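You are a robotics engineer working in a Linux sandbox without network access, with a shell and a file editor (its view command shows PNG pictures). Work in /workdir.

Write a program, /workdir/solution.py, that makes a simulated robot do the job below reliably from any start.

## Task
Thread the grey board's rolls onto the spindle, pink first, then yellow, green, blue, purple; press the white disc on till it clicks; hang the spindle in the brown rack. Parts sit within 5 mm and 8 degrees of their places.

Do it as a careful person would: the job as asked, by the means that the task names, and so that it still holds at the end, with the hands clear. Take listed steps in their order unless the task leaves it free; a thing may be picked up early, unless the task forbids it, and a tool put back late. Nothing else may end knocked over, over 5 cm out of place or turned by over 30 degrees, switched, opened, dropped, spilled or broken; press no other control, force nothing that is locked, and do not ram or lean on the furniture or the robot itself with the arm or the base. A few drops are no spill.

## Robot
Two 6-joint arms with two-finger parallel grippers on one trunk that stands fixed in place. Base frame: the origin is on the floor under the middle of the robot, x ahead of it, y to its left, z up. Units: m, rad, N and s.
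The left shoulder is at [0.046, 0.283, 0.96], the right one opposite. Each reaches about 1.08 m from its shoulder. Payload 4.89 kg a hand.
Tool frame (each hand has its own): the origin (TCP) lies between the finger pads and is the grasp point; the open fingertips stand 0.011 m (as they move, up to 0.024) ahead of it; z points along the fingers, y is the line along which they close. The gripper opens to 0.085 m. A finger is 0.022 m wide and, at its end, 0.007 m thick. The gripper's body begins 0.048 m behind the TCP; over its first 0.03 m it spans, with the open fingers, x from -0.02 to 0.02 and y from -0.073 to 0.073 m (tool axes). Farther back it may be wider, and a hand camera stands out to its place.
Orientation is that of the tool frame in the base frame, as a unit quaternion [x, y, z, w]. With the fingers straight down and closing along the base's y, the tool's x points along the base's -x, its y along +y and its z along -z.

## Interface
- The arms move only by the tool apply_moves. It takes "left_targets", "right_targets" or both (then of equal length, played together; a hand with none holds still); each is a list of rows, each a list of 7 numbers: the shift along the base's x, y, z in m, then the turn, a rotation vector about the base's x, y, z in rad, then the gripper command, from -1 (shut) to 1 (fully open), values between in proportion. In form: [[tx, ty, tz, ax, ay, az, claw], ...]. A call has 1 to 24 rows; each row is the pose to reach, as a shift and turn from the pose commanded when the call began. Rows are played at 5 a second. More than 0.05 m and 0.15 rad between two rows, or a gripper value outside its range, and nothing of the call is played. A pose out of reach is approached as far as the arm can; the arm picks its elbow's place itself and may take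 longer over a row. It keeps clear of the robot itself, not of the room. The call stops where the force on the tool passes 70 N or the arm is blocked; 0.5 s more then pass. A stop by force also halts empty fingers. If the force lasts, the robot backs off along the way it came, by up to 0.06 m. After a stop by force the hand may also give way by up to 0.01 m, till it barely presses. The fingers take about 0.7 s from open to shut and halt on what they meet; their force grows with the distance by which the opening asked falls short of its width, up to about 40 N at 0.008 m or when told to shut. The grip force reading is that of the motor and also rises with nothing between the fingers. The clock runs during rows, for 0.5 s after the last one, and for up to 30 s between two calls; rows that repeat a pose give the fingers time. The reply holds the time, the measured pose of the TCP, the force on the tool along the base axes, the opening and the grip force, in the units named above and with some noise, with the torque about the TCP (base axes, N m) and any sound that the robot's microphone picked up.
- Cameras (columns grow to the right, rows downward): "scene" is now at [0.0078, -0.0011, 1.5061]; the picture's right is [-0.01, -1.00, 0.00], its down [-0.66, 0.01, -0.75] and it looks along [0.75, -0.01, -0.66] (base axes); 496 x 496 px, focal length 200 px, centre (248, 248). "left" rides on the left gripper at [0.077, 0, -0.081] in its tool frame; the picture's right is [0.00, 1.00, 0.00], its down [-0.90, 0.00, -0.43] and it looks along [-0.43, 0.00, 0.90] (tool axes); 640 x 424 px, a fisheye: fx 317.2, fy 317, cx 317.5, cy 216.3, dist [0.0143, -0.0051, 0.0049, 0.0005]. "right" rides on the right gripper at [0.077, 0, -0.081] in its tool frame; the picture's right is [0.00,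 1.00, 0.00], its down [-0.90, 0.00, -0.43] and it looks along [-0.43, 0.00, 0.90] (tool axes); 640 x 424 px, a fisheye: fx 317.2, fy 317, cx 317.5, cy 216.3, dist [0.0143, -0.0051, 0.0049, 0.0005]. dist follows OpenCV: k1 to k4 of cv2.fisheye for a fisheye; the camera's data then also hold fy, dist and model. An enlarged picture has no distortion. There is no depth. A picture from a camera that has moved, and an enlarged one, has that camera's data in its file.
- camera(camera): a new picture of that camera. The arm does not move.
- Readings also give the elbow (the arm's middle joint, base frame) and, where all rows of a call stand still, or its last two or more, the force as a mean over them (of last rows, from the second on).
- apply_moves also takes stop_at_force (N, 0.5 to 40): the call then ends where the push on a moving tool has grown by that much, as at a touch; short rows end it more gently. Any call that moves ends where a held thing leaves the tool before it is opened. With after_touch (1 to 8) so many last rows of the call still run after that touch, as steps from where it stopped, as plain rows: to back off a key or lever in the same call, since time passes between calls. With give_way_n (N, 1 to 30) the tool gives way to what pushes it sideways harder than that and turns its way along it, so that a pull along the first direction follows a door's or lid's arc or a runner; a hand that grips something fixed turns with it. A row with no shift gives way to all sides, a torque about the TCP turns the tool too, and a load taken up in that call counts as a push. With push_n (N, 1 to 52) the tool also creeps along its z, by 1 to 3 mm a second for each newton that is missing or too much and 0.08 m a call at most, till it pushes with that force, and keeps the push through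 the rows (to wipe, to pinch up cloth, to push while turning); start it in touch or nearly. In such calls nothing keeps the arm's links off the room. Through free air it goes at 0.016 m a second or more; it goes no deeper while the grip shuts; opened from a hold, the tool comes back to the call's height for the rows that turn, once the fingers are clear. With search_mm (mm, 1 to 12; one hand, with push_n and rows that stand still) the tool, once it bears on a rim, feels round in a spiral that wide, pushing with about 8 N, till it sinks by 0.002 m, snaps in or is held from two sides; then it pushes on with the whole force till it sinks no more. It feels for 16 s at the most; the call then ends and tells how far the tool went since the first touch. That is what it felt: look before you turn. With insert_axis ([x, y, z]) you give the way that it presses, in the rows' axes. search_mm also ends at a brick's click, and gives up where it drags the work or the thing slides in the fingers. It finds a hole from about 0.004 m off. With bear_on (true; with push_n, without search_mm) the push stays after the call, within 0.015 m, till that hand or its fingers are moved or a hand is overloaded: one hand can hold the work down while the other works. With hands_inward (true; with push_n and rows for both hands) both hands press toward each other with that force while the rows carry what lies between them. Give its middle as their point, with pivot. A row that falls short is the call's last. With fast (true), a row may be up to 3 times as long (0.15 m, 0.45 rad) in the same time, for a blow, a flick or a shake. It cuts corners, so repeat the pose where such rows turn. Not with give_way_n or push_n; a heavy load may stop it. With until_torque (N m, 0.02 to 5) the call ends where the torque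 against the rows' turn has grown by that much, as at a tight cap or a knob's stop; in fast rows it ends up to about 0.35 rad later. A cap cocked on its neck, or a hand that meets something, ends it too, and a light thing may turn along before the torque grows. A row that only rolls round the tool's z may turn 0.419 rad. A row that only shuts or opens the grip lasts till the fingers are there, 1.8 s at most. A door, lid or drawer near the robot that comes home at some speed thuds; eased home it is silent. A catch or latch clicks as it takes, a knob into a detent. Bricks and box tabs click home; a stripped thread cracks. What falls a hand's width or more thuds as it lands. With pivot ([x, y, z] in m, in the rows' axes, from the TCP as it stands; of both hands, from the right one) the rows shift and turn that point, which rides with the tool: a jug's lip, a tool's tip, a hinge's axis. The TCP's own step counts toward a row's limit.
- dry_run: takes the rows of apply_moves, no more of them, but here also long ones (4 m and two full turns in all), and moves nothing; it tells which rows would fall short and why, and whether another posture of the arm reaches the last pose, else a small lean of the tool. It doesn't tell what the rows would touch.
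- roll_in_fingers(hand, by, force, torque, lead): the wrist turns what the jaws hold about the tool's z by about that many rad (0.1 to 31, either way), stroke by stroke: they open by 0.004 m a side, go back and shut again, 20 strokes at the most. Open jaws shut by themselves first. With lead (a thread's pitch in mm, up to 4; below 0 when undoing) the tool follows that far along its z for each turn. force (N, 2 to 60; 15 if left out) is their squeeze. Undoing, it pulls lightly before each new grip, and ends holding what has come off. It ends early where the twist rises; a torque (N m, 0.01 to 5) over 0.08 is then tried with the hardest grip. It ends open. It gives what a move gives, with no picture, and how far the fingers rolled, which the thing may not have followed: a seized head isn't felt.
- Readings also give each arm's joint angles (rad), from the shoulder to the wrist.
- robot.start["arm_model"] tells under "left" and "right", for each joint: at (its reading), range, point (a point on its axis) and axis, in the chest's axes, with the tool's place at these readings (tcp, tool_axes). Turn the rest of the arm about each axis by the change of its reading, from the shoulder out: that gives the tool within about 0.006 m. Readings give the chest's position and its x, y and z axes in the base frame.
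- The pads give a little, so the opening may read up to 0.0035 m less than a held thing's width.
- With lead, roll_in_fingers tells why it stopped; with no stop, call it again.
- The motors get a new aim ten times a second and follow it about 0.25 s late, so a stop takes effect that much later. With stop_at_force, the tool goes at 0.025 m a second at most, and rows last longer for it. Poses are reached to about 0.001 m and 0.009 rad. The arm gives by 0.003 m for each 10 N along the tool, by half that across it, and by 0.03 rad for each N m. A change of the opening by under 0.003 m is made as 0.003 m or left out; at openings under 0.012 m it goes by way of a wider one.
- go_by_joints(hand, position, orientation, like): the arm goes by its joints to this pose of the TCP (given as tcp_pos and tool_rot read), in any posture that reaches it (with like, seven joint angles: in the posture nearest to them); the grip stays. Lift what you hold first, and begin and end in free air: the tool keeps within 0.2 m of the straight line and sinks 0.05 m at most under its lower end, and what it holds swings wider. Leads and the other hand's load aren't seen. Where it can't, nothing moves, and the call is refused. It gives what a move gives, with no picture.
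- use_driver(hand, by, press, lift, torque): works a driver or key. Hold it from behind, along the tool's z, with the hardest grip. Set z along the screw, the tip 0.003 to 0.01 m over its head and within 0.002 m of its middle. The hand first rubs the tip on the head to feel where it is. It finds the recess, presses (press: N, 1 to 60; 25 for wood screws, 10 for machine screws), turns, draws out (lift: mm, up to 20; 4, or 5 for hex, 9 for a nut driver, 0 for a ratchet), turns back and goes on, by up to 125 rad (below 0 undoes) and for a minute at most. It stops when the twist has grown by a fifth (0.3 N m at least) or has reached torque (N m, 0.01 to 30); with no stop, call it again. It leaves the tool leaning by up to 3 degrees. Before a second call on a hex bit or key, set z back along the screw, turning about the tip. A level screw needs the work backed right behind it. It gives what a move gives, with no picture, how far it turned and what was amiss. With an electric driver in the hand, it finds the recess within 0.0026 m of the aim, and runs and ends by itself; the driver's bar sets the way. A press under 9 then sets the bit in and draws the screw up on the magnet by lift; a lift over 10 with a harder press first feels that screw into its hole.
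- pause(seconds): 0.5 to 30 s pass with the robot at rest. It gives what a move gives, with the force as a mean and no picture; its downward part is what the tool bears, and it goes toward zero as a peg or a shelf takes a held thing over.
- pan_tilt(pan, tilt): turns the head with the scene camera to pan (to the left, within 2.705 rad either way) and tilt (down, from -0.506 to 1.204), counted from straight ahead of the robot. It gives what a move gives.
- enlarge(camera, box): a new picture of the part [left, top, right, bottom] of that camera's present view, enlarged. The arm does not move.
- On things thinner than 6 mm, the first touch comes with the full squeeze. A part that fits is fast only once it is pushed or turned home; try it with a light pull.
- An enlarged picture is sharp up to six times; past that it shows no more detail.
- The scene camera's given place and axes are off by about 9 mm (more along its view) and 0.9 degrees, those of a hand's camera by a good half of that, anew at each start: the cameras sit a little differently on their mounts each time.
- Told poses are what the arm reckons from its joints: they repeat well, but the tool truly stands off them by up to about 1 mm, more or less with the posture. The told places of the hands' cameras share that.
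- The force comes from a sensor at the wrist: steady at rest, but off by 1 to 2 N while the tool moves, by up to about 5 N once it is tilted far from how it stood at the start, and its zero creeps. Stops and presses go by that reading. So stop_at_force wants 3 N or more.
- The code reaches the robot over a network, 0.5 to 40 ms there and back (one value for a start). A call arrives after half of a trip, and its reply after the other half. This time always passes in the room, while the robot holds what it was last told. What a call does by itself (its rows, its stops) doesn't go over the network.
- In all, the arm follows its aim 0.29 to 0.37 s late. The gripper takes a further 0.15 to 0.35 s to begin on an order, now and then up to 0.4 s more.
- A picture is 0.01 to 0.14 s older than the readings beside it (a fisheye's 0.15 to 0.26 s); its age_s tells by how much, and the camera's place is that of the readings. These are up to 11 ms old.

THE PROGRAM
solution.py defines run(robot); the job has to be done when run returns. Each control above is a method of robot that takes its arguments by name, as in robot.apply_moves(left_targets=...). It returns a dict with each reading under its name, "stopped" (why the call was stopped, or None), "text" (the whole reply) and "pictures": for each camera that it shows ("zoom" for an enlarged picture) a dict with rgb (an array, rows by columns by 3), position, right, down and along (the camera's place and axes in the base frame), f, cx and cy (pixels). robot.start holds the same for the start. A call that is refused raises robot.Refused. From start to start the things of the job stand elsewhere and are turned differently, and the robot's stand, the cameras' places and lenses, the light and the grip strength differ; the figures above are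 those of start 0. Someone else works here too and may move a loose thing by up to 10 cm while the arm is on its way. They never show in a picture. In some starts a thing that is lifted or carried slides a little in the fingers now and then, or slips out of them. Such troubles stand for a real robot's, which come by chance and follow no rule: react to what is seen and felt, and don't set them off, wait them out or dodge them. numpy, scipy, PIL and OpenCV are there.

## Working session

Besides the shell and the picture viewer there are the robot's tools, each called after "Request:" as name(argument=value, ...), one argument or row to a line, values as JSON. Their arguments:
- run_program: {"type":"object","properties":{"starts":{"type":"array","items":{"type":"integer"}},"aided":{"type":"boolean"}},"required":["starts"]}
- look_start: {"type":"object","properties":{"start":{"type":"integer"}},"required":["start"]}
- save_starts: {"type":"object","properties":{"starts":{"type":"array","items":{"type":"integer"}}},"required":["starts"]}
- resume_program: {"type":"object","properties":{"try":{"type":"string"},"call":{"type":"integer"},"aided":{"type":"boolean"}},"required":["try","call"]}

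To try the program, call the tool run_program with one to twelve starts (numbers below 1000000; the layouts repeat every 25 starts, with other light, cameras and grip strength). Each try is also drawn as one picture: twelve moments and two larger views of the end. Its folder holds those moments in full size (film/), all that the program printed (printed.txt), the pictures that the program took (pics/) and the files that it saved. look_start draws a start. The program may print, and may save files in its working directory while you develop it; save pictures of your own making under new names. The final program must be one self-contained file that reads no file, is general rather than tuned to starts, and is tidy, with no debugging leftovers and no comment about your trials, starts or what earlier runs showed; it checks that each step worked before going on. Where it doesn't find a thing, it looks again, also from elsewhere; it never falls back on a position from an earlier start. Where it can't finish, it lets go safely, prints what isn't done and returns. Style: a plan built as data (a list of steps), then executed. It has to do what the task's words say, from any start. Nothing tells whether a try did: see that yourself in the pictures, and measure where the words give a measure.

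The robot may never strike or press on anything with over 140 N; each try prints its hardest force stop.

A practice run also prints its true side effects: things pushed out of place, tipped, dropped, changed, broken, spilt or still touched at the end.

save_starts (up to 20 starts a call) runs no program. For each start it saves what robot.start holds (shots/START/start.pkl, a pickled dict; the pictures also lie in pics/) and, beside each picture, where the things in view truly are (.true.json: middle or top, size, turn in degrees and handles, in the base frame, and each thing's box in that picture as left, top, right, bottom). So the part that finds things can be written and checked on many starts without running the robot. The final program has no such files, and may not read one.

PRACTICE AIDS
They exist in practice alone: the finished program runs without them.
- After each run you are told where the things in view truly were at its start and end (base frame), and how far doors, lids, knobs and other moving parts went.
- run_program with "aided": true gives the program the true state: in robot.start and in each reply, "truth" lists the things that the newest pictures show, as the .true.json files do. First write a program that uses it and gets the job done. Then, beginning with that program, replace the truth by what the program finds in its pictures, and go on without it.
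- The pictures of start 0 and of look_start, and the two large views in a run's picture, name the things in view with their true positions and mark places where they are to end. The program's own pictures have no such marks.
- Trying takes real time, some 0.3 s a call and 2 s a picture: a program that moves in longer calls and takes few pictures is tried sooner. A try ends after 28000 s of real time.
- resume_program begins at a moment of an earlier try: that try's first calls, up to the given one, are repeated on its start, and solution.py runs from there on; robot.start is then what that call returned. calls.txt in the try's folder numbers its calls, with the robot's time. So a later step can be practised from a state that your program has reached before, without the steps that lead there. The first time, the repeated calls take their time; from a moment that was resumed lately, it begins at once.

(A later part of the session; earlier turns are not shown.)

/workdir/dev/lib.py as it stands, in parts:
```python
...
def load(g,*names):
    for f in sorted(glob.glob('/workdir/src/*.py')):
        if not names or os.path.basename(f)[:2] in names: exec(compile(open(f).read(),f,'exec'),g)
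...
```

```bash
cd /workdir && cat src/00* src/10* src/20* src/30* src/35*
```

```text
"""Threads five tape rolls onto a spindle, presses its end disc on and hangs it in the rack."""

import itertools
from dataclasses import dataclass

import cv2
import numpy as np
from scipy import ndimage
from scipy.spatial.transform import Rotation


# ---------------------------------------------------------------- frames

UP = np.array([0.0, 0.0, 1.0])
MM = 0.001


def unit(v):
    v = np.asarray(v, float)
    return v / (np.linalg.norm(v, axis=-1, keepdims=True) + 1e-12)


def turn(rotvec):
    return Rotation.from_rotvec(np.asarray(rotvec, float)).as_matrix()


def turn_between(a, b):
    """The smallest rotation that takes direction a to direction b."""
    return turn(unit(np.cross(a, b)) * angle_between(a, b))


def angle_between(a, b):
    return float(np.arctan2(np.linalg.norm(np.cross(a, b)), np.dot(a, b)))


def rotvec_of(matrix):
    return Rotation.from_matrix(matrix).as_rotvec()


def frame(place=(0, 0, 0), axes=None):
    pose = np.eye(4)
    pose[:3, 3] = place
    if axes is not None:
        pose[:3, :3] = axes
    return pose


def frame_along(place, axis):
    """A frame at place whose z is axis."""
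    axis = unit(axis)
    side = unit(np.cross([0, 1, 0] if abs(axis[1]) < 0.9 else [1, 0, 0], axis))
    return frame(place, np.column_stack([side, np.cross(axis, side), axis]))


def inverse(pose):
    return frame(-pose[:3, :3].T @ pose[:3, 3], pose[:3, :3].T)


def shifted(pose, shift):
    return frame(pose[:3, 3] + shift, pose[:3, :3])


def nudged(pose, step):
    """The pose shifted by step[:3] and turned about its own origin by step[3:]."""
    return frame(pose[:3, 3] + step[:3], turn(step[3:]) @ pose[:3, :3])


def to_world(pose, points):
    return np.asarray(points) @ pose[:3, :3].T + pose[:3, 3]


def to_local(pose, points):
    return (np.asarray(points) - pose[:3, 3]) @ pose[:3, :3]


# ---------------------------------------------------------------- solids

def outline_distance(u, v, corners):
    """Signed distance of the points (u, v) from a polygon, negative inside."""
    nearest = np.full(np.shape(u), np.inf)
    inside = np.zeros(np.shape(u), bool)
    for (au, av), (bu, bv) in zip(corners, np.roll(corners, -1, 0)):
        du, dv, eu, ev = u - au, v - av, bu - au, bv - av
        t = np.clip((du * eu + dv * ev) / (eu * eu + ev * ev), 0, 1)
        nearest = np.minimum(nearest, (du - t * eu) ** 2 + (dv - t * ev) ** 2)
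        if ev:
            inside ^= ((av > v) != (bv > v)) & (du < dv * eu / ev)
    return np.where(inside, -1, 1) * np.sqrt(nearest)


def line_samples(a, b, step):
    a, b = np.asarray(a, float), np.asarray(b, float)
    count = max(1, round(np.linalg.norm(b - a) / step))
    points = a + (b - a) * ((np.arange(count) + 0.5) / count)[:, None]
    return points, np.tile(unit(b - a), (count, 1))


class Lathe:
    """A solid turned about z, from its (radius, z) outline in mm."""

    def __init__(self, outline):
        self.outline = np.array(outline, float) * MM
        self.section = self.outline.copy()
        self.section[self.section[:, 0] == 0, 0] = -0.1

    def distance(self, p):
        return outline_distance(np.hypot(p[..., 0], p[..., 1]), p[..., 2], self.section)

    def edges(self, eye, step):
        """Points and tangents of the rims, and of the silhouette as seen from eye."""
        bearing, away = np.arctan2(eye[1], eye[0]), np.hypot(eye[0], eye[1])
        for (r, z), (next_r, next_z) in zip(self.outline, np.roll(self.outline, -1, 0)):
            if r == 0:
                continue
            a = np.linspace(0, 2 * np.pi, max(16, round(6.28 * r / step)), endpoint=False)
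            yield (np.column_stack([r * np.cos(a), r * np.sin(a), np.full_like(a, z)]),
                   np.column_stack([-np.sin(a), np.cos(a), np.zeros_like(a)]))
            if r == next_r and next_z > z and away > 1.2 * r:
                for a in bearing + np.arccos(r / away) * np.array([-1, 1]):
                    x, y = r * np.cos(a), r * np.sin(a)
                    yield line_samples((x, y, z), (x, y, next_z), step)


class Prism:
    """A solid drawn along x between two ends, from its (y, z) outline in mm."""

    def __init__(self, outline, ends):
        self.outline = np.array(outline, float) * MM
        self.ends = np.array(sorted(ends), float) * MM

    def distance(self, p):
        across = outline_distance(p[..., 1], p[..., 2], self.outline)
        along = np.maximum(self.ends[0] - p[..., 0], p[..., 0] - self.ends[1])
        outside = np.hypot(np.maximum(across, 0), np.maximum(along, 0))
        return outside + np.minimum(np.maximum(across, along), 0)

    def edges(self, eye, step):
        for a, b in zip(self.outline, np.roll(self.outline, -1, 0)):
            yield line_samples((self.ends[0], *a), (self.ends[1], *a), step)
            for x in self.ends:
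                yield line_samples((x, *a), (x, *b), step)


def block(x, y, z):
    """A box from its ranges in mm."""
    return Prism([(y[0], z[0]), (y[1], z[0]), (y[1], z[1]), (y[0], z[1])], x)


class Thing:
    """A rigid thing: its solids and where it is."""

    def __init__(self, name, solids, pose):
        self.name, self.solids, self.pose = name, solids, pose

    @property
    def place(self):
        return self.pose[:3, 3]

    @property
    def axis(self):
        return self.pose[:3, 2]

    def at(self, pose):
        return Thing(self.name, self.solids, pose)

    def point(self, height):
        """The point of its axis that far from its foot."""
        return self.place + height * self.axis

    def distance(self, points):
        local = to_local(self.pose, points)
        return np.min([solid.distance(local) for solid in self.solids], axis=0)

    def edges(self, eye, step):
        local_eye = to_local(self.pose, eye)
        found = [e for solid in self.solids for e in solid.edges(local_eye, step)]
        points, tangents = (np.concatenate(part) for part in zip(*found))
        return to_world(self.pose, points), tangents @ self.pose[:3, :3].T


# ---------------------------------------------------------------- the things of the job

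COLOURS = ("pink", "yellow", "green", "blue", "purple")

ROLL = [Lathe([(14.9, 0), (21.5, 0), (21.5, 15), (16.55, 15), (14.9, 15)])]
DISC = [Lathe([(5.25, 0), (20, 0), (20, 7.9), (19.1, 9), (5.25, 9)])]
SOCKET = [Lathe([(5.5, 0), (26, 0), (26, 13), (25, 14), (5.5, 14)])]
SPINDLE = [Lathe([(0, 0), (4, 0), (5, 1), (5, 11.8), (19.5, 11.8), (19.5, 16), (13.5, 16), (13.5, 92),
                  (11.4, 94), (5, 94), (5, 113.8), (3.9, 115), (0, 115)])]
HALF_UPRIGHT = [(30, 12.3), (26, 41), (17.8, 65), (9, 65), (5.7, 58.6), (5.7, 41)]
UPRIGHT = HALF_UPRIGHT + [(-y, z) for y, z in reversed(HALF_UPRIGHT)]
RACK = [block((-62.5, 62.5), (-36, 36), (0, 12.3)), Prism(UPRIGHT, (47, 56.5)), Prism(UPRIGHT, (-47, -56.5))]
BOARD = [block((-117.5, 117.5), (-290, 290), (-8.7, -1.3)), block((-113.5, 113.5), (-286, 286), (-1.3, 0))]


# ---------------------------------------------------------------- pictures

class View:
    """One picture with its camera. The hand's calibration corrects the told place and axes."""

    def __init__(self, picture, tool_place, correction, opening):
        self.rgb = picture["rgb"]
        self.focal = np.array([picture["f"], picture.get("fy", picture["f"])], float)
        self.centre = np.array([picture["cx"], picture["cy"]], float)
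        self.distortion = picture.get("dist")
        axes = turn(rotvec_of(np.column_stack([picture["right"], picture["down"], picture["along"]])))
        self.tool = frame(tool_place, axes @ CAMERA_MOUNT[:3, :3].T)
        self.told = self.tool @ CAMERA_MOUNT
        self.correction = correction
        self.fingers = Thing("fingers", finger_solids(opening), self.tool)
        self._open = None
        self._blurred = {}

    @property
    def pose(self):
        return self.told @ frame(self.correction[:3], turn(self.correction[3:6]))

    @property
    def eye(self):
        return to_world(self.told, self.correction[:3])

    def _bend(self, angle):
        return 1 + sum(k * angle ** (2 * i + 2) for i, k in enumerate(self.distortion))

    def project(self, points):
        p, focal = to_local(self.pose, points), self.focal * (1 + self.correction[6])
        if self.distortion is None:
            return p[..., :2] / np.maximum(p[..., 2:], 1e-4) * focal + self.centre
        off = np.hypot(p[..., :1], p[..., 1:2]) + 1e-12
        angle = np.arctan2(off, p[..., 2:])
        return p[..., :2] / off * angle * self._bend(angle) * focal + self.centre

    def shows(self, pixels, border=3):
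        size = np.array(self.rgb.shape[1::-1])
        within = np.all((pixels > border) & (pixels < size - 1 - border), axis=-1)
        if self.distortion is not None:
            within &= np.linalg.norm(pixels - self.centre, axis=-1) < 1.05 * self.focal[0]
        return within

    def sees(self, pixels):
        """Which pixels lie in the picture and clear of the fingers."""
        if self._open is None:
            self._open = np.ones(self.rgb.shape[:2], np.uint8)
            for solid in self.fingers.solids:
                corners = np.vstack([points for points, _ in solid.edges(None, 4 * MM)])
                corners = to_world(self.tool, corners[corners[:, 2] > -0.07])
                cv2.fillConvexPoly(self._open, cv2.convexHull(self.project(corners).astype(np.int32)), 0)
        return self.shows(pixels) & (sample(self._open, pixels) > 0)

    def unblocked(self, points, things):
        """Which points the camera sees past these things."""
        ahead = np.cumsum(np.linspace(0.7, 6, 36)) * MM
        probes = points[:, None] + unit(self.eye - points)[:, None] * ahead[:, None]
        free = np.ones(len(points), bool)
        for thing in things:
            free[free] = thing.distance(probes[free]).min(axis=1) > -0.15 * MM
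        return free

    def tones(self, blur):
        """Brightness and two colour differences, on a scale that exposure hardly changes."""
        blur = round(2 ** (round(2 * np.log2(max(blur, 0.7))) / 2), 2)
        if blur not in self._blurred:
            smooth = cv2.GaussianBlur(self.rgb.astype(np.float32), (0, 0), blur)
            self._blurred[blur] = cv2.transform(np.log(smooth + 25), TONE_MIX)
        return self._blurred[blur], blur


TONE_MIX = np.array([[0.33, 0.34, 0.33], [0.8, -0.8, 0], [0.4, 0.4, -0.8]], np.float32)


def sample(image, pixels):
    pixels = np.asarray(pixels, np.float32)
    flat = pixels.reshape(-1, 2)
    flat = np.pad(flat, ((0, -len(flat) % 256), (0, 0))).reshape(-1, 256, 2)
    values = cv2.remap(image, flat, None, cv2.INTER_LINEAR, borderMode=cv2.BORDER_REPLICATE)
    values = values.reshape(-1, *image.shape[2:])[:pixels.size // 2]
    return values.reshape(pixels.shape[:-1] + image.shape[2:])


# ---------------------------------------------------------------- fitting shapes to edges

FAINT_EDGE = 0.06


class Outline:
    """The edges of a thing that one view shows, kept in the thing's own frame."""

    def __init__(self, thing, view, others=()):
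        self.view = view
        self.pixel = np.linalg.norm(view.eye - thing.place) / view.focal[0]
        points, tangents = thing.edges(view.eye, max(2.5 * MM, 4 * self.pixel))
        keep = view.shows(view.project(points))
        keep &= np.abs(np.sum(unit(points - view.eye) * tangents, axis=1)) < 0.97
        keep[keep] = view.unblocked(points[keep], [thing, *others, view.fingers])
        self.points = to_local(thing.pose, points[keep])
        self.tangents = tangents[keep] @ thing.pose[:3, :3]

    def match(self, pose, reach):
        """Looks across each edge, up to reach, for the picture's own edge.

        Returns the points, how their pixels answer to a shift, the pixels to go, the edges'
        strength from 0 to 1, and the reach in pixels.
        """
        view, tiny = self.view, 1e-5
        points = to_world(pose, self.points)
        pixels = view.project(points)
        slopes = np.stack([view.project(points + tiny * e) - pixels for e in np.eye(3)], -1) / tiny
        along = unit(np.einsum("nij,nj->ni", slopes, self.tangents @ pose[:3, :3].T))
        across = along[:, ::-1] * [1, -1]
        self.spread = np.sum(across * (pixels - view.centre), axis=1)
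        span = max(reach / self.pixel, 1.5)
        image, blur = view.tones(min(span / 3, 4))
        count = int(np.ceil(span / (0.7 * blur)))
        offsets = np.arange(-count - 3, count + 4) * 0.7 * blur
        spots = pixels[:, None] + offsets[:, None] * across[:, None]
        profile = sum(sample(image, spots + k * 1.5 * blur * along[:, None]) for k in (-1, 0, 1)) / 3
        contrast = np.linalg.norm(profile[:, 4:] - profile[:, :-4], axis=-1)
        before, here, after = contrast[:, :-2], contrast[:, 1:-1], contrast[:, 2:]
        strength = np.where((here >= before) & (here > after), here / (here + FAINT_EDGE), 0) ** 2
        offsets = offsets[3:-3] + 0.35 * blur * (after - before) / np.maximum(
            2 * here - before - after, 1e-6).clip(min=np.abs(after - before))
        merit = strength * np.exp(-(offsets / span) ** 2)
        best = np.arange(len(points)), merit.argmax(axis=1)
        return points, np.einsum("ni,nij->nj", across, slopes), offsets[best], merit[best], span

    def support(self, pose, reach):
        return self.match(pose, reach)[3] if len(self.points) else np.zeros(0)


def refine(thing, outlines, slack, reaches):
    """Moves a thing onto the edges in its views; slack is how far each of its six ways may give."""
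    pose, gone = thing.pose.copy(), np.zeros(6)
    prior = 1 / np.square(slack)
    for reach in reaches:
        normal, pull = np.diag(prior), -prior * gone
        for outline in outlines:
            if len(outline.points):
                points, answer, miss, merit, span = outline.match(pose, reach)
                rows = np.hstack([answer, np.cross(points - pose[:3, 3], answer)])
                weighted = rows.T * merit / span ** 2
                normal, pull = normal + weighted @ rows, pull + weighted @ miss
        step = np.linalg.solve(normal, pull)
        gone += step
        pose = nudged(pose, step)
    return thing.at(pose)


# ---------------------------------------------------------------- finding the board

DESK_HEIGHT = 0.75     # where the search for the board starts; the fit measures it
BOARD_THICKNESS = 8.7 * MM
FREE = np.array([20 * MM] * 3 + [0.5] * 3)
LEVEL = np.array([20 * MM] * 3 + [1e-4, 1e-4, 0.5])


def ground_grid(low, high, step, height):
    x, y = np.meshgrid(np.arange(low[0], high[0], step), np.arange(low[1], high[1], step), indexing="ij")
    return np.stack([x, y, np.full_like(x, height)], -1)


def find_board(views):
    """The dark oblong on the pale desk."""
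    step = 3 * MM
    grid = ground_grid((0.35, -0.8), (1.35, 0.8), step, DESK_HEIGHT + BOARD_THICKNESS)
    total, count = np.zeros(grid.shape[:2]), np.zeros(grid.shape[:2])
    for view in views:
        pixels = view.project(grid)
        seen = view.sees(pixels)
        brightness = sample(view.tones(1)[0], pixels)[..., 0]
        total += seen * np.clip(brightness - np.median(brightness[seen]), -0.5, 0.5)
        count += seen
    plan = (total / (count + 0.1)).astype(np.float32)
    offsets = ground_grid((-0.33, -0.33), (0.331, 0.331), step, 0)
    best = (0, None)
    for yaw in np.radians(np.arange(-90, 90, 2)):
        x, y = np.abs(offsets @ turn(UP * yaw))[..., :2].transpose(2, 0, 1)
        beyond = np.maximum(x - 0.115, y - 0.288)
        outer, inner = (beyond > 0) & (beyond < 0.015), (beyond < 0) & (beyond > -0.015)
        response = cv2.filter2D(plan, -1, (outer / outer.sum() - inner / inner.sum()).astype(np.float32))
        peak = np.unravel_index(response.argmax(), response.shape)
        if response[peak] > best[0]:
            best = response[peak], frame(grid[peak], turn(UP * yaw))
    return Thing("board", BOARD, best[1]) if best[0] > 0.1 else None


def calibrate(views, things, reaches):
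    """Fits the things' poses and the corrections of the cameras to all the views at once."""
    cameras = list({id(view.correction): view.correction for view in views}.values())
    size = 6 * len(things) + 7 * len(cameras)
    slack = np.concatenate([LEVEL if thing.axis[2] > 0.9999 else FREE for thing in things]
                           + [[6 * MM] * 3 + [0.012] * 3 + [FOC]] * len(cameras))
    outlines = [(i, Outline(thing, view, things[:i] + things[i + 1:]))
                for i, thing in enumerate(things) for view in views]
    for reach in reaches:
        normal = np.diag(1 / slack ** 2)
        pull = -normal @ np.concatenate([np.zeros(6 * len(things)), *cameras])
        for i, outline in outlines:
            if not len(outline.points):
                continue
            view = outline.view
            points, answer, miss, merit, span = outline.match(things[i].pose, reach)
            axes, along = view.told[:3, :3], view.pose[:3, 2]
            rays = points - view.eye
            rows = np.zeros((len(points), size))
            rows[:, 6 * i:6 * i + 6] = np.hstack([answer, np.cross(points - things[i].place, answer)])
            first = 6 * len(things) + 7 * [c is view.correction for c in cameras].index(True)
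            rows[:, first:first + 7] = np.column_stack([-answer @ axes, -np.cross(rays, answer) @ axes, outline.spread])
            weighted = rows.T * merit / span ** 2
            normal, pull = normal + weighted @ rows, pull + weighted @ miss
        step = np.linalg.solve(normal, pull)
        for i, thing in enumerate(things):
            thing.pose = nudged(thing.pose, step[6 * i:6 * i + 6])
        for k, correction in enumerate(cameras):
            correction += step[6 * len(things) + 7 * k:][:7]
```

```bash
cd /workdir && cat src/40* /tmp/hand0.py dev/lib.py dev/t_cal.py dev/mos.py
```

```text
# ---------------------------------------------------------------- the robot's shape and reach

SHOULDER = np.array([0.06, 0.42, 0.96])
UPPER_ARM, FOREARM, WRIST_OFFSET, WRIST_LENGTH, TOOL_LENGTH = 0.425, 0.392, 0.134, 0.1, 0.242
FULL_OPENING = 0.085
PAD_HALF_WIDTH = 11 * MM
DOWN = np.diag([-1.0, 1.0, -1.0])
CAMERA_MOUNT = frame((0.077, 0, -0.081), turn((0, -0.4448, 0)) @ turn((0, 0, np.pi / 2)))


def tool_axes(heading, lean):
    """Fingers down, leaning by lean degrees toward heading; the camera trails behind them."""
    return turn(UP * np.radians(heading)) @ turn((0, -np.radians(lean), 0)) @ DOWN


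def fingertip(opening):
    """How far the fingertips stand ahead of the tool point."""
    return np.interp(opening, [0.025, 0.0425, 0.055, 0.068, 0.085], [24.4, 22.8, 20.6, 17.5, 11.4]) * MM


def finger_joints(opening):
    """(y, z) in mm of a finger's pad root, its outer knee and its outer knuckle."""
    half, tip = opening / 2 / MM, fingertip(opening) / MM
    knuckle = (np.interp(half, [0, 21, 42.5], [53, 60, 60]), np.interp(half, [0, 21, 42.5], [-64, -74, -89]))
    return (half + 7, tip - 42), (half + 23, tip - 49), knuckle


def hand_balls(opening):
    """Balls (x, y, z, radius) that cover the hand, in the tool frame; the pads' come first."""
    half, tip = opening / 2 / MM, fingertip(opening) / MM
    pads = [(x, y, tip, 0) for x in (-11, 0, 11) for y in (half, half + 7)]
    pads += [(x, half + 3.7, tip - back, 3.8) for x in (-7.5, 0, 7.5) for back in range(4, 40, 7)]
    root, knee, knuckle = finger_joints(opening)
    links = [(x, *spot, 7) for x in (-7, 7) for spot in np.linspace(root, knee, 3)]
    links += [(x, *spot, 7) for x in (-12, 0, 12) for spot in np.linspace(root, (13, -80), 6)[1:]]
    links += [(x, *spot, 8) for x in (-6, 6) for spot in np.linspace(knee, knuckle, 5)]
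    body = [(x, y, -57, 9) for x in (-7, 7) for y in (0, 10, 20)] + [(0, 0, -80, 22), (0, 25, -88, 20)]
    body += [(27 * np.cos(a), 27 * np.sin(a), -108, 12) for a in np.linspace(0, np.pi, 7)]
    body += [(0, 0, z, 40) for z in range(-135, -275, -27)]
    body += [(79, 0, -97, 20), (62, 0, -109, 9), (46, 0, -117, 9), (-42, 8, -93, 15), (-42, 8, -110, 15)]
    pads, rest = (np.array(part, float) * MM for part in (pads, links + body))
    mirror = np.array([1, -1, 1, 1])
    return np.vstack([pads, pads * mirror]), np.vstack([rest, (rest * mirror)[rest[:, 1] > MM]])


def finger_solids(opening):
    """The fingers and the palm, as they block the hand camera's view."""
    half, tip = opening / 2 / MM, fingertip(opening) / MM
    root, knee, knuckle = finger_joints(opening)
    pad = [(half - 0.5, tip + 1), (half + 9, tip + 1), (half + 12, tip - 38), (half - 0.5, tip - 38)]
    links = [(half - 1, tip - 37), (knee[0] + 8, knee[1] + 8), (knuckle[0] + 8, knuckle[1] - 6),
             (0, -100), (0, -48), (min(half, 20) - 0.5, -48)]
    return [Prism([(side * y, z) for y, z in outline], (-width, width))
            for side in (-1, 1) for outline, width in ((pad, 12), (links, 20))]


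@dataclass
class Posture:
    wrist: np.ndarray    # heading of the arm, then the pitch, sway and roll of the wrist
    balls: np.ndarray    # (x, y, z, radius) along the wrist and forearm
    ease: float          # 0 at a limit of the arm, 1 well within all of them


def posture(side, pose):
    """How the arm (side 1 left, -1 right) holds the tool at pose; None if it can't."""
    shoulder = SHOULDER * [1, side, 1]
    x, z = pose[:3, 0], pose[:3, 2]
    centre = pose[:3, 3] - TOOL_LENGTH * z
    out = centre - shoulder
    if np.hypot(out[0], out[1]) < 0.3:
        return None
    heading = np.arctan2(out[1], out[0]) + side * np.arcsin(WRIST_OFFSET / np.hypot(out[0], out[1]))
    ahead, left = turn(UP * heading).T[:2]
    link = unit(np.cross(z, left))
    pitch, sway = np.arctan2(link[2], link @ ahead), np.arcsin(np.clip(z @ left, -1, 1))
    roll = np.arctan2(np.cross(x, link) @ z, -link @ x)
    inner = centre - WRIST_LENGTH * link
    outer = inner + side * WRIST_OFFSET * left
    span = np.linalg.norm(outer - shoulder)
    ease = min((UPPER_ARM + FOREARM - 0.004 - span) / 0.025, (span - 0.32) / 0.05, (2.92 - abs(roll)) / 0.3,
               (1.25 - abs(sway)) / 0.25, (1.9 - abs(pitch)) / 0.4, 1)
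    if ease <= 0:
        return None
    rise = np.arccos((UPPER_ARM ** 2 + span ** 2 - FOREARM ** 2) / (2 * UPPER_ARM * span))
    elbow = shoulder + UPPER_ARM * turn(-left * rise) @ unit(outer - shoulder)
    spots = np.vstack([np.linspace(centre, inner - 0.02 * link, 5),
                       np.linspace(inner, outer + side * 0.02 * left, 6), np.linspace(outer, elbow, 12)[:7]])
    return Posture(np.array([heading, pitch, sway, roll]), np.column_stack([spots, [0.046] * len(spots)]), ease)


def wrist_axes(wrist):
    heading, pitch, sway, roll = wrist
    return turn(UP * heading) @ turn((0, -pitch, 0)) @ turn((sway, 0, 0)) @ DOWN @ turn(UP * roll)


class Hand:
    def __init__(self, robot, name):
        self.robot, self.name = robot, name
        self.side = 1 if name == "left" else -1
        self.correction = np.zeros(6)
        self.reading = robot.start
        self.aim = self.pose
        self.claw = 1.0
    @property
    def pose(self):
        return frame(self.reading[self.name + "_tcp_pos"], Rotation.from_quat(self.reading[self.name + "_tool_rot"]).as_matrix())
    def play(self, poses, **options):
        for k in range(0,len(poses),24):
            rows=[[*(p[:3,3]-self.aim[:3,3]),*rotvec_of(p[:3,:3]@self.aim[:3,:3].T),self.claw] for p in poses[k:k+24]]
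            self.reading=self.robot.apply_moves(**{self.name+"_targets":np.array(rows).tolist()},**options)
            self.aim=poses[k:k+24][-1]
            if self.reading['stopped']: print(self.reading['stopped']); self.aim=self.pose; return
        print(self.name,((self.pose-self.aim)[:3,3]*1000).round(1),(rotvec_of(self.pose[:3,:3]@self.aim[:3,:3].T)*1000).round(1))
    def go(self,goal):
        a,b=posture(self.side,self.aim).wrist,posture(self.side,goal).wrist
        n=int(max(np.linalg.norm((goal-self.aim)[:3,3])/0.04,np.abs(a-b)[1:].sum()/0.12+abs(a-b)[0]/.12,1))+1
        self.play([frame(self.aim[:3,3]+(goal-self.aim)[:3,3]*t,wrist_axes(a+(b-a)*t)) for t in np.linspace(0,1,n+1)[1:]]+[goal]*3)
def looking(target,heading,lean,dist):
    R=tool_axes(heading,lean); cam=frame((0,0,0),R)@CAMERA_MOUNT
    return frame(np.array(target)-cam[:3,2]*dist-cam[:3,3],R)
def run(robot):
    import pickle
    H={n:Hand(robot,n) for n in('left','right')}; log=[]; T={}
    def shot(h,tag,box=None):
        r=robot.camera(camera=h.name) if box is None else robot.enlarge(camera=h.name,box=box)
        log.append(dict(hand=h.name,tag=tag,pic=r['pictures'][h.name if box is None else 'zoom'],pos=h.pose[:3,3],w=h.reading[h.name+'_grip_width']))
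        for t in r['truth']: T[t['name']]=t
    def park(h): h.go(frame((0.52,h.side*0.45,1.05),tool_axes(0,0)))
    park(H['left'])
    for n in('right','left'):
        h=H[n]; s=-h.side
        for x,y,heading,lean,d in[(0.78,-0.15,0,-15,0.35),(0.78,-0.20,-70,-5,0.31),(0.88,-0.08,15,15,0.35),(0.82,-0.02,80,0,0.31)]:
            h.go(looking((x,s*y-0.05,0.76),s*heading,lean,d)); shot(h,'survey')
        P={k:np.array(t['centre']) for k,t in T.items() if 'washi roll' in k or k in('end disc','wooden spindle','walnut tape rack')}
        if 'grey craft board' in T: P['socket']=np.array(T['grey craft board']['centre'])+[0.0205,0.0753,0.008]
        for k,p in sorted(P.items(),key=lambda kp:kp[1][1]*h.side):
            if (p[1]>-0.03)!=(n=='left'): continue
            for heading,lean in[(s*20,0),(s*20,10),(s*20,20),(s*20,30)]:
                g=looking(p,heading,lean,0.25+lean*0.001); q=posture(h.side,g)
                if q and q.ease>0.2 and g[2,3]>0.9: break
            else: continue
            h.go(g); w=110 if k in('wooden spindle','walnut tape rack') else 56
            shot(h,k,[318-w,216-w,318+w,216+w])
        park(h)
    pickle.dump((log,T),open('log.pkl','wb'))
import numpy as np,cv2,pickle,sys,time,glob,json,os,itertools,dataclasses,functools
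from scipy.spatial.transform import Rotation
from scipy import ndimage
def load(g,*names):
    for f in sorted(glob.glob('/workdir/src/*.py')):
        if not names or os.path.basename(f)[:2] in names: exec(compile(open(f).read(),f,'exec'),g)
def draw(view,outlines_poses,scale=1,crop=None):
    im=cv2.resize(view.rgb[...,::-1],None,fx=scale,fy=scale,interpolation=cv2.INTER_CUBIC)
    for o,pose in outlines_poses:
        if not len(o.points): continue
        P=o.points@pose[:3,:3].T+pose[:3,3]; m=o.support(pose,0.0004)
        for (u,v),k in zip(view.project(P),m): cv2.circle(im,(int(((u+.5)*scale-.5)*16),int(((v+.5)*scale-.5)*16)),20,(0,255,0) if k>0.2 else (0,0,255),-1,cv2.LINE_AA,4)
    return im
np.set_printoptions(suppress=True,linewidth=170,precision=2)
cv2.setNumThreads(1)
from lib import *; load(globals(),'00','10','20','30','35','40')
from multiprocessing import Pool
FOC=float(sys.argv[1])
def true_things(T,board):
    out=[]
    for k,t in T.items():
        n=k.split()[0] if 'washi roll' in k else {'end disc':'disc','wooden spindle':'spindle','walnut tape rack':'rack'}.get(k)
        if not n: continue
        S={'disc':DISC,'spindle':SPINDLE,'rack':RACK}.get(n,ROLL); H=t['size'][2]; c=np.array(t['centre']); tilt=np.radians(t['tilt']); yaw=np.radians(t['yaw'])
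        ax=UP
        if n=='spindle' and tilt>1: ax=None
        elif tilt:
            l=to_local(board.pose,c); e=np.abs(l[:2])-[.1175,.29]; d=np.zeros(3); i=e.argmax(); d[i]=np.sign(l[i]); ax=np.cos(tilt)*UP+np.sin(tilt)*board.pose[:3,:3]@d
        if ax is None: continue
        out.append(Thing(n,S,frame(c-ax*H/2,turn_between(UP,ax)@turn(UP*yaw))))
    out.append(Thing('socket',SOCKET,frame(to_world(board.pose,[.0205,.0753,0]))))
    return out
def one(f):
    L,T=pickle.load(open(f,'rb')); t0=time.time()
    C={'left':np.zeros(7),'right':np.zeros(7)}
    V=[View(l['pic'],l['pos'],C[l['hand']],l['w']) for l in L if l['tag']=='survey']
    b=find_board(V); p0=b.place.copy(); t1=time.time()
    calibrate(V,[b],np.array([12,12,9,9,6,6,4,4,3,3,2,2,1.5,1.5,1,1])*MM); t2=time.time()
    c1={h:c.copy() for h,c in C.items()}; z1=b.place[2]
    sup=np.concatenate([Outline(b,v).support(b.pose,MM) for v in V]).mean()
    th=true_things(T,b); p1=[t.place.copy() for t in th]
    calibrate(V,[b]+th,np.array([3,3,2,2,2,1.5,1.5,1,1,1,1,1])*MM)
    d=np.array([t.place-p for t,p in zip(th,p1)])*1000
    pickle.dump((C,[(t.name,t.pose) for t in [b]+th]),open(f[:-7]+'gt.pkl','wb'))
    return f"{f[18:-8]} sup {sup:.2f} d0 {(b.place-p0)*1000} z {z1*1000:.1f} {b.place[2]*1000:.1f} mean {d.mean(0)} sd {d.std(0)} t {t1-t0:.0f} {t2-t1:.0f} {time.time()-t2:.0f}\n"+"\n".join(f"    {C[h]*1000} d {(C[h]-c1[h])*1000}" for h in C)
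if __name__=='__main__':
    with Pool(2) as p: print("\n".join(p.map(one,sorted(glob.glob('/workdir/runs/007*/log.pkl')))))
import sys,cv2,numpy as np
def mos(files,out,cols=2,w=640,rot=False):
    ims=[]
    for f in files:
        im=cv2.imread(f) if isinstance(f,str) else f
        if rot: im=im[::-1,::-1].copy()
        im=cv2.resize(im,(w,int(im.shape[0]*w/im.shape[1])),interpolation=cv2.INTER_AREA if w<im.shape[1] else cv2.INTER_CUBIC)
        if isinstance(f,str): cv2.putText(im,f[-28:],(4,14),0,0.45,(0,255,255),1)
        ims.append(im)
    h=max(i.shape[0] for i in ims); rows=(len(ims)+cols-1)//cols
    M=np.zeros((rows*h,cols*w,3),np.uint8)
    for k,i in enumerate(ims): M[k//cols*h:k//cols*h+i.shape[0],k%cols*w:k%cols*w+w]=i
    cv2.imwrite(out,M)
if __name__=='__main__':
    mos(sys.argv[4:],sys.argv[1],int(sys.argv[2]),int(sys.argv[3]))
```

```bash
cd /workdir && cp /tmp/hand0.py dev/hand0.py && ls runs/007_start1 runs/007_start1/pics | head -60 && cd dev && cat > show_survey.py <<'E'
from lib import *; from mos import mos
L,T=pickle.load(open(f'/workdir/runs/{sys.argv[1]}/log.pkl','rb'))
mos([l['pic']['rgb'][...,::-1].copy() for l in L if l['tag']=='survey'],'/tmp/a.png',3,640)
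E
python3 show_survey.py 007_start7
```

```text
runs/007_start1:
calls.txt
film
film.png
gt.pkl
log.pkl
pics
printed.txt
solution.py

runs/007_start1/pics:
000_left.json
000_left.png
000_right.json
000_right.png
000_scene.json
000_scene.png
003_right.json
003_right.png
006_right.json
006_right.png
009_right.json
009_right.png
011_right.json
011_right.png
014_zoom.json
014_zoom.png
016_zoom.json
016_zoom.png
020_left.json
020_left.png
023_left.json
023_left.png
025_left.json
025_left.png
028_left.json
028_left.png
030_zoom.json
030_zoom.png
033_zoom.json
033_zoom.png
035_zoom.json
035_zoom.png
037_zoom.json
037_zoom.png
040_zoom.json
040_zoom.png
042_zoom.json
042_zoom.png
044_zoom.json
044_zoom.png
```

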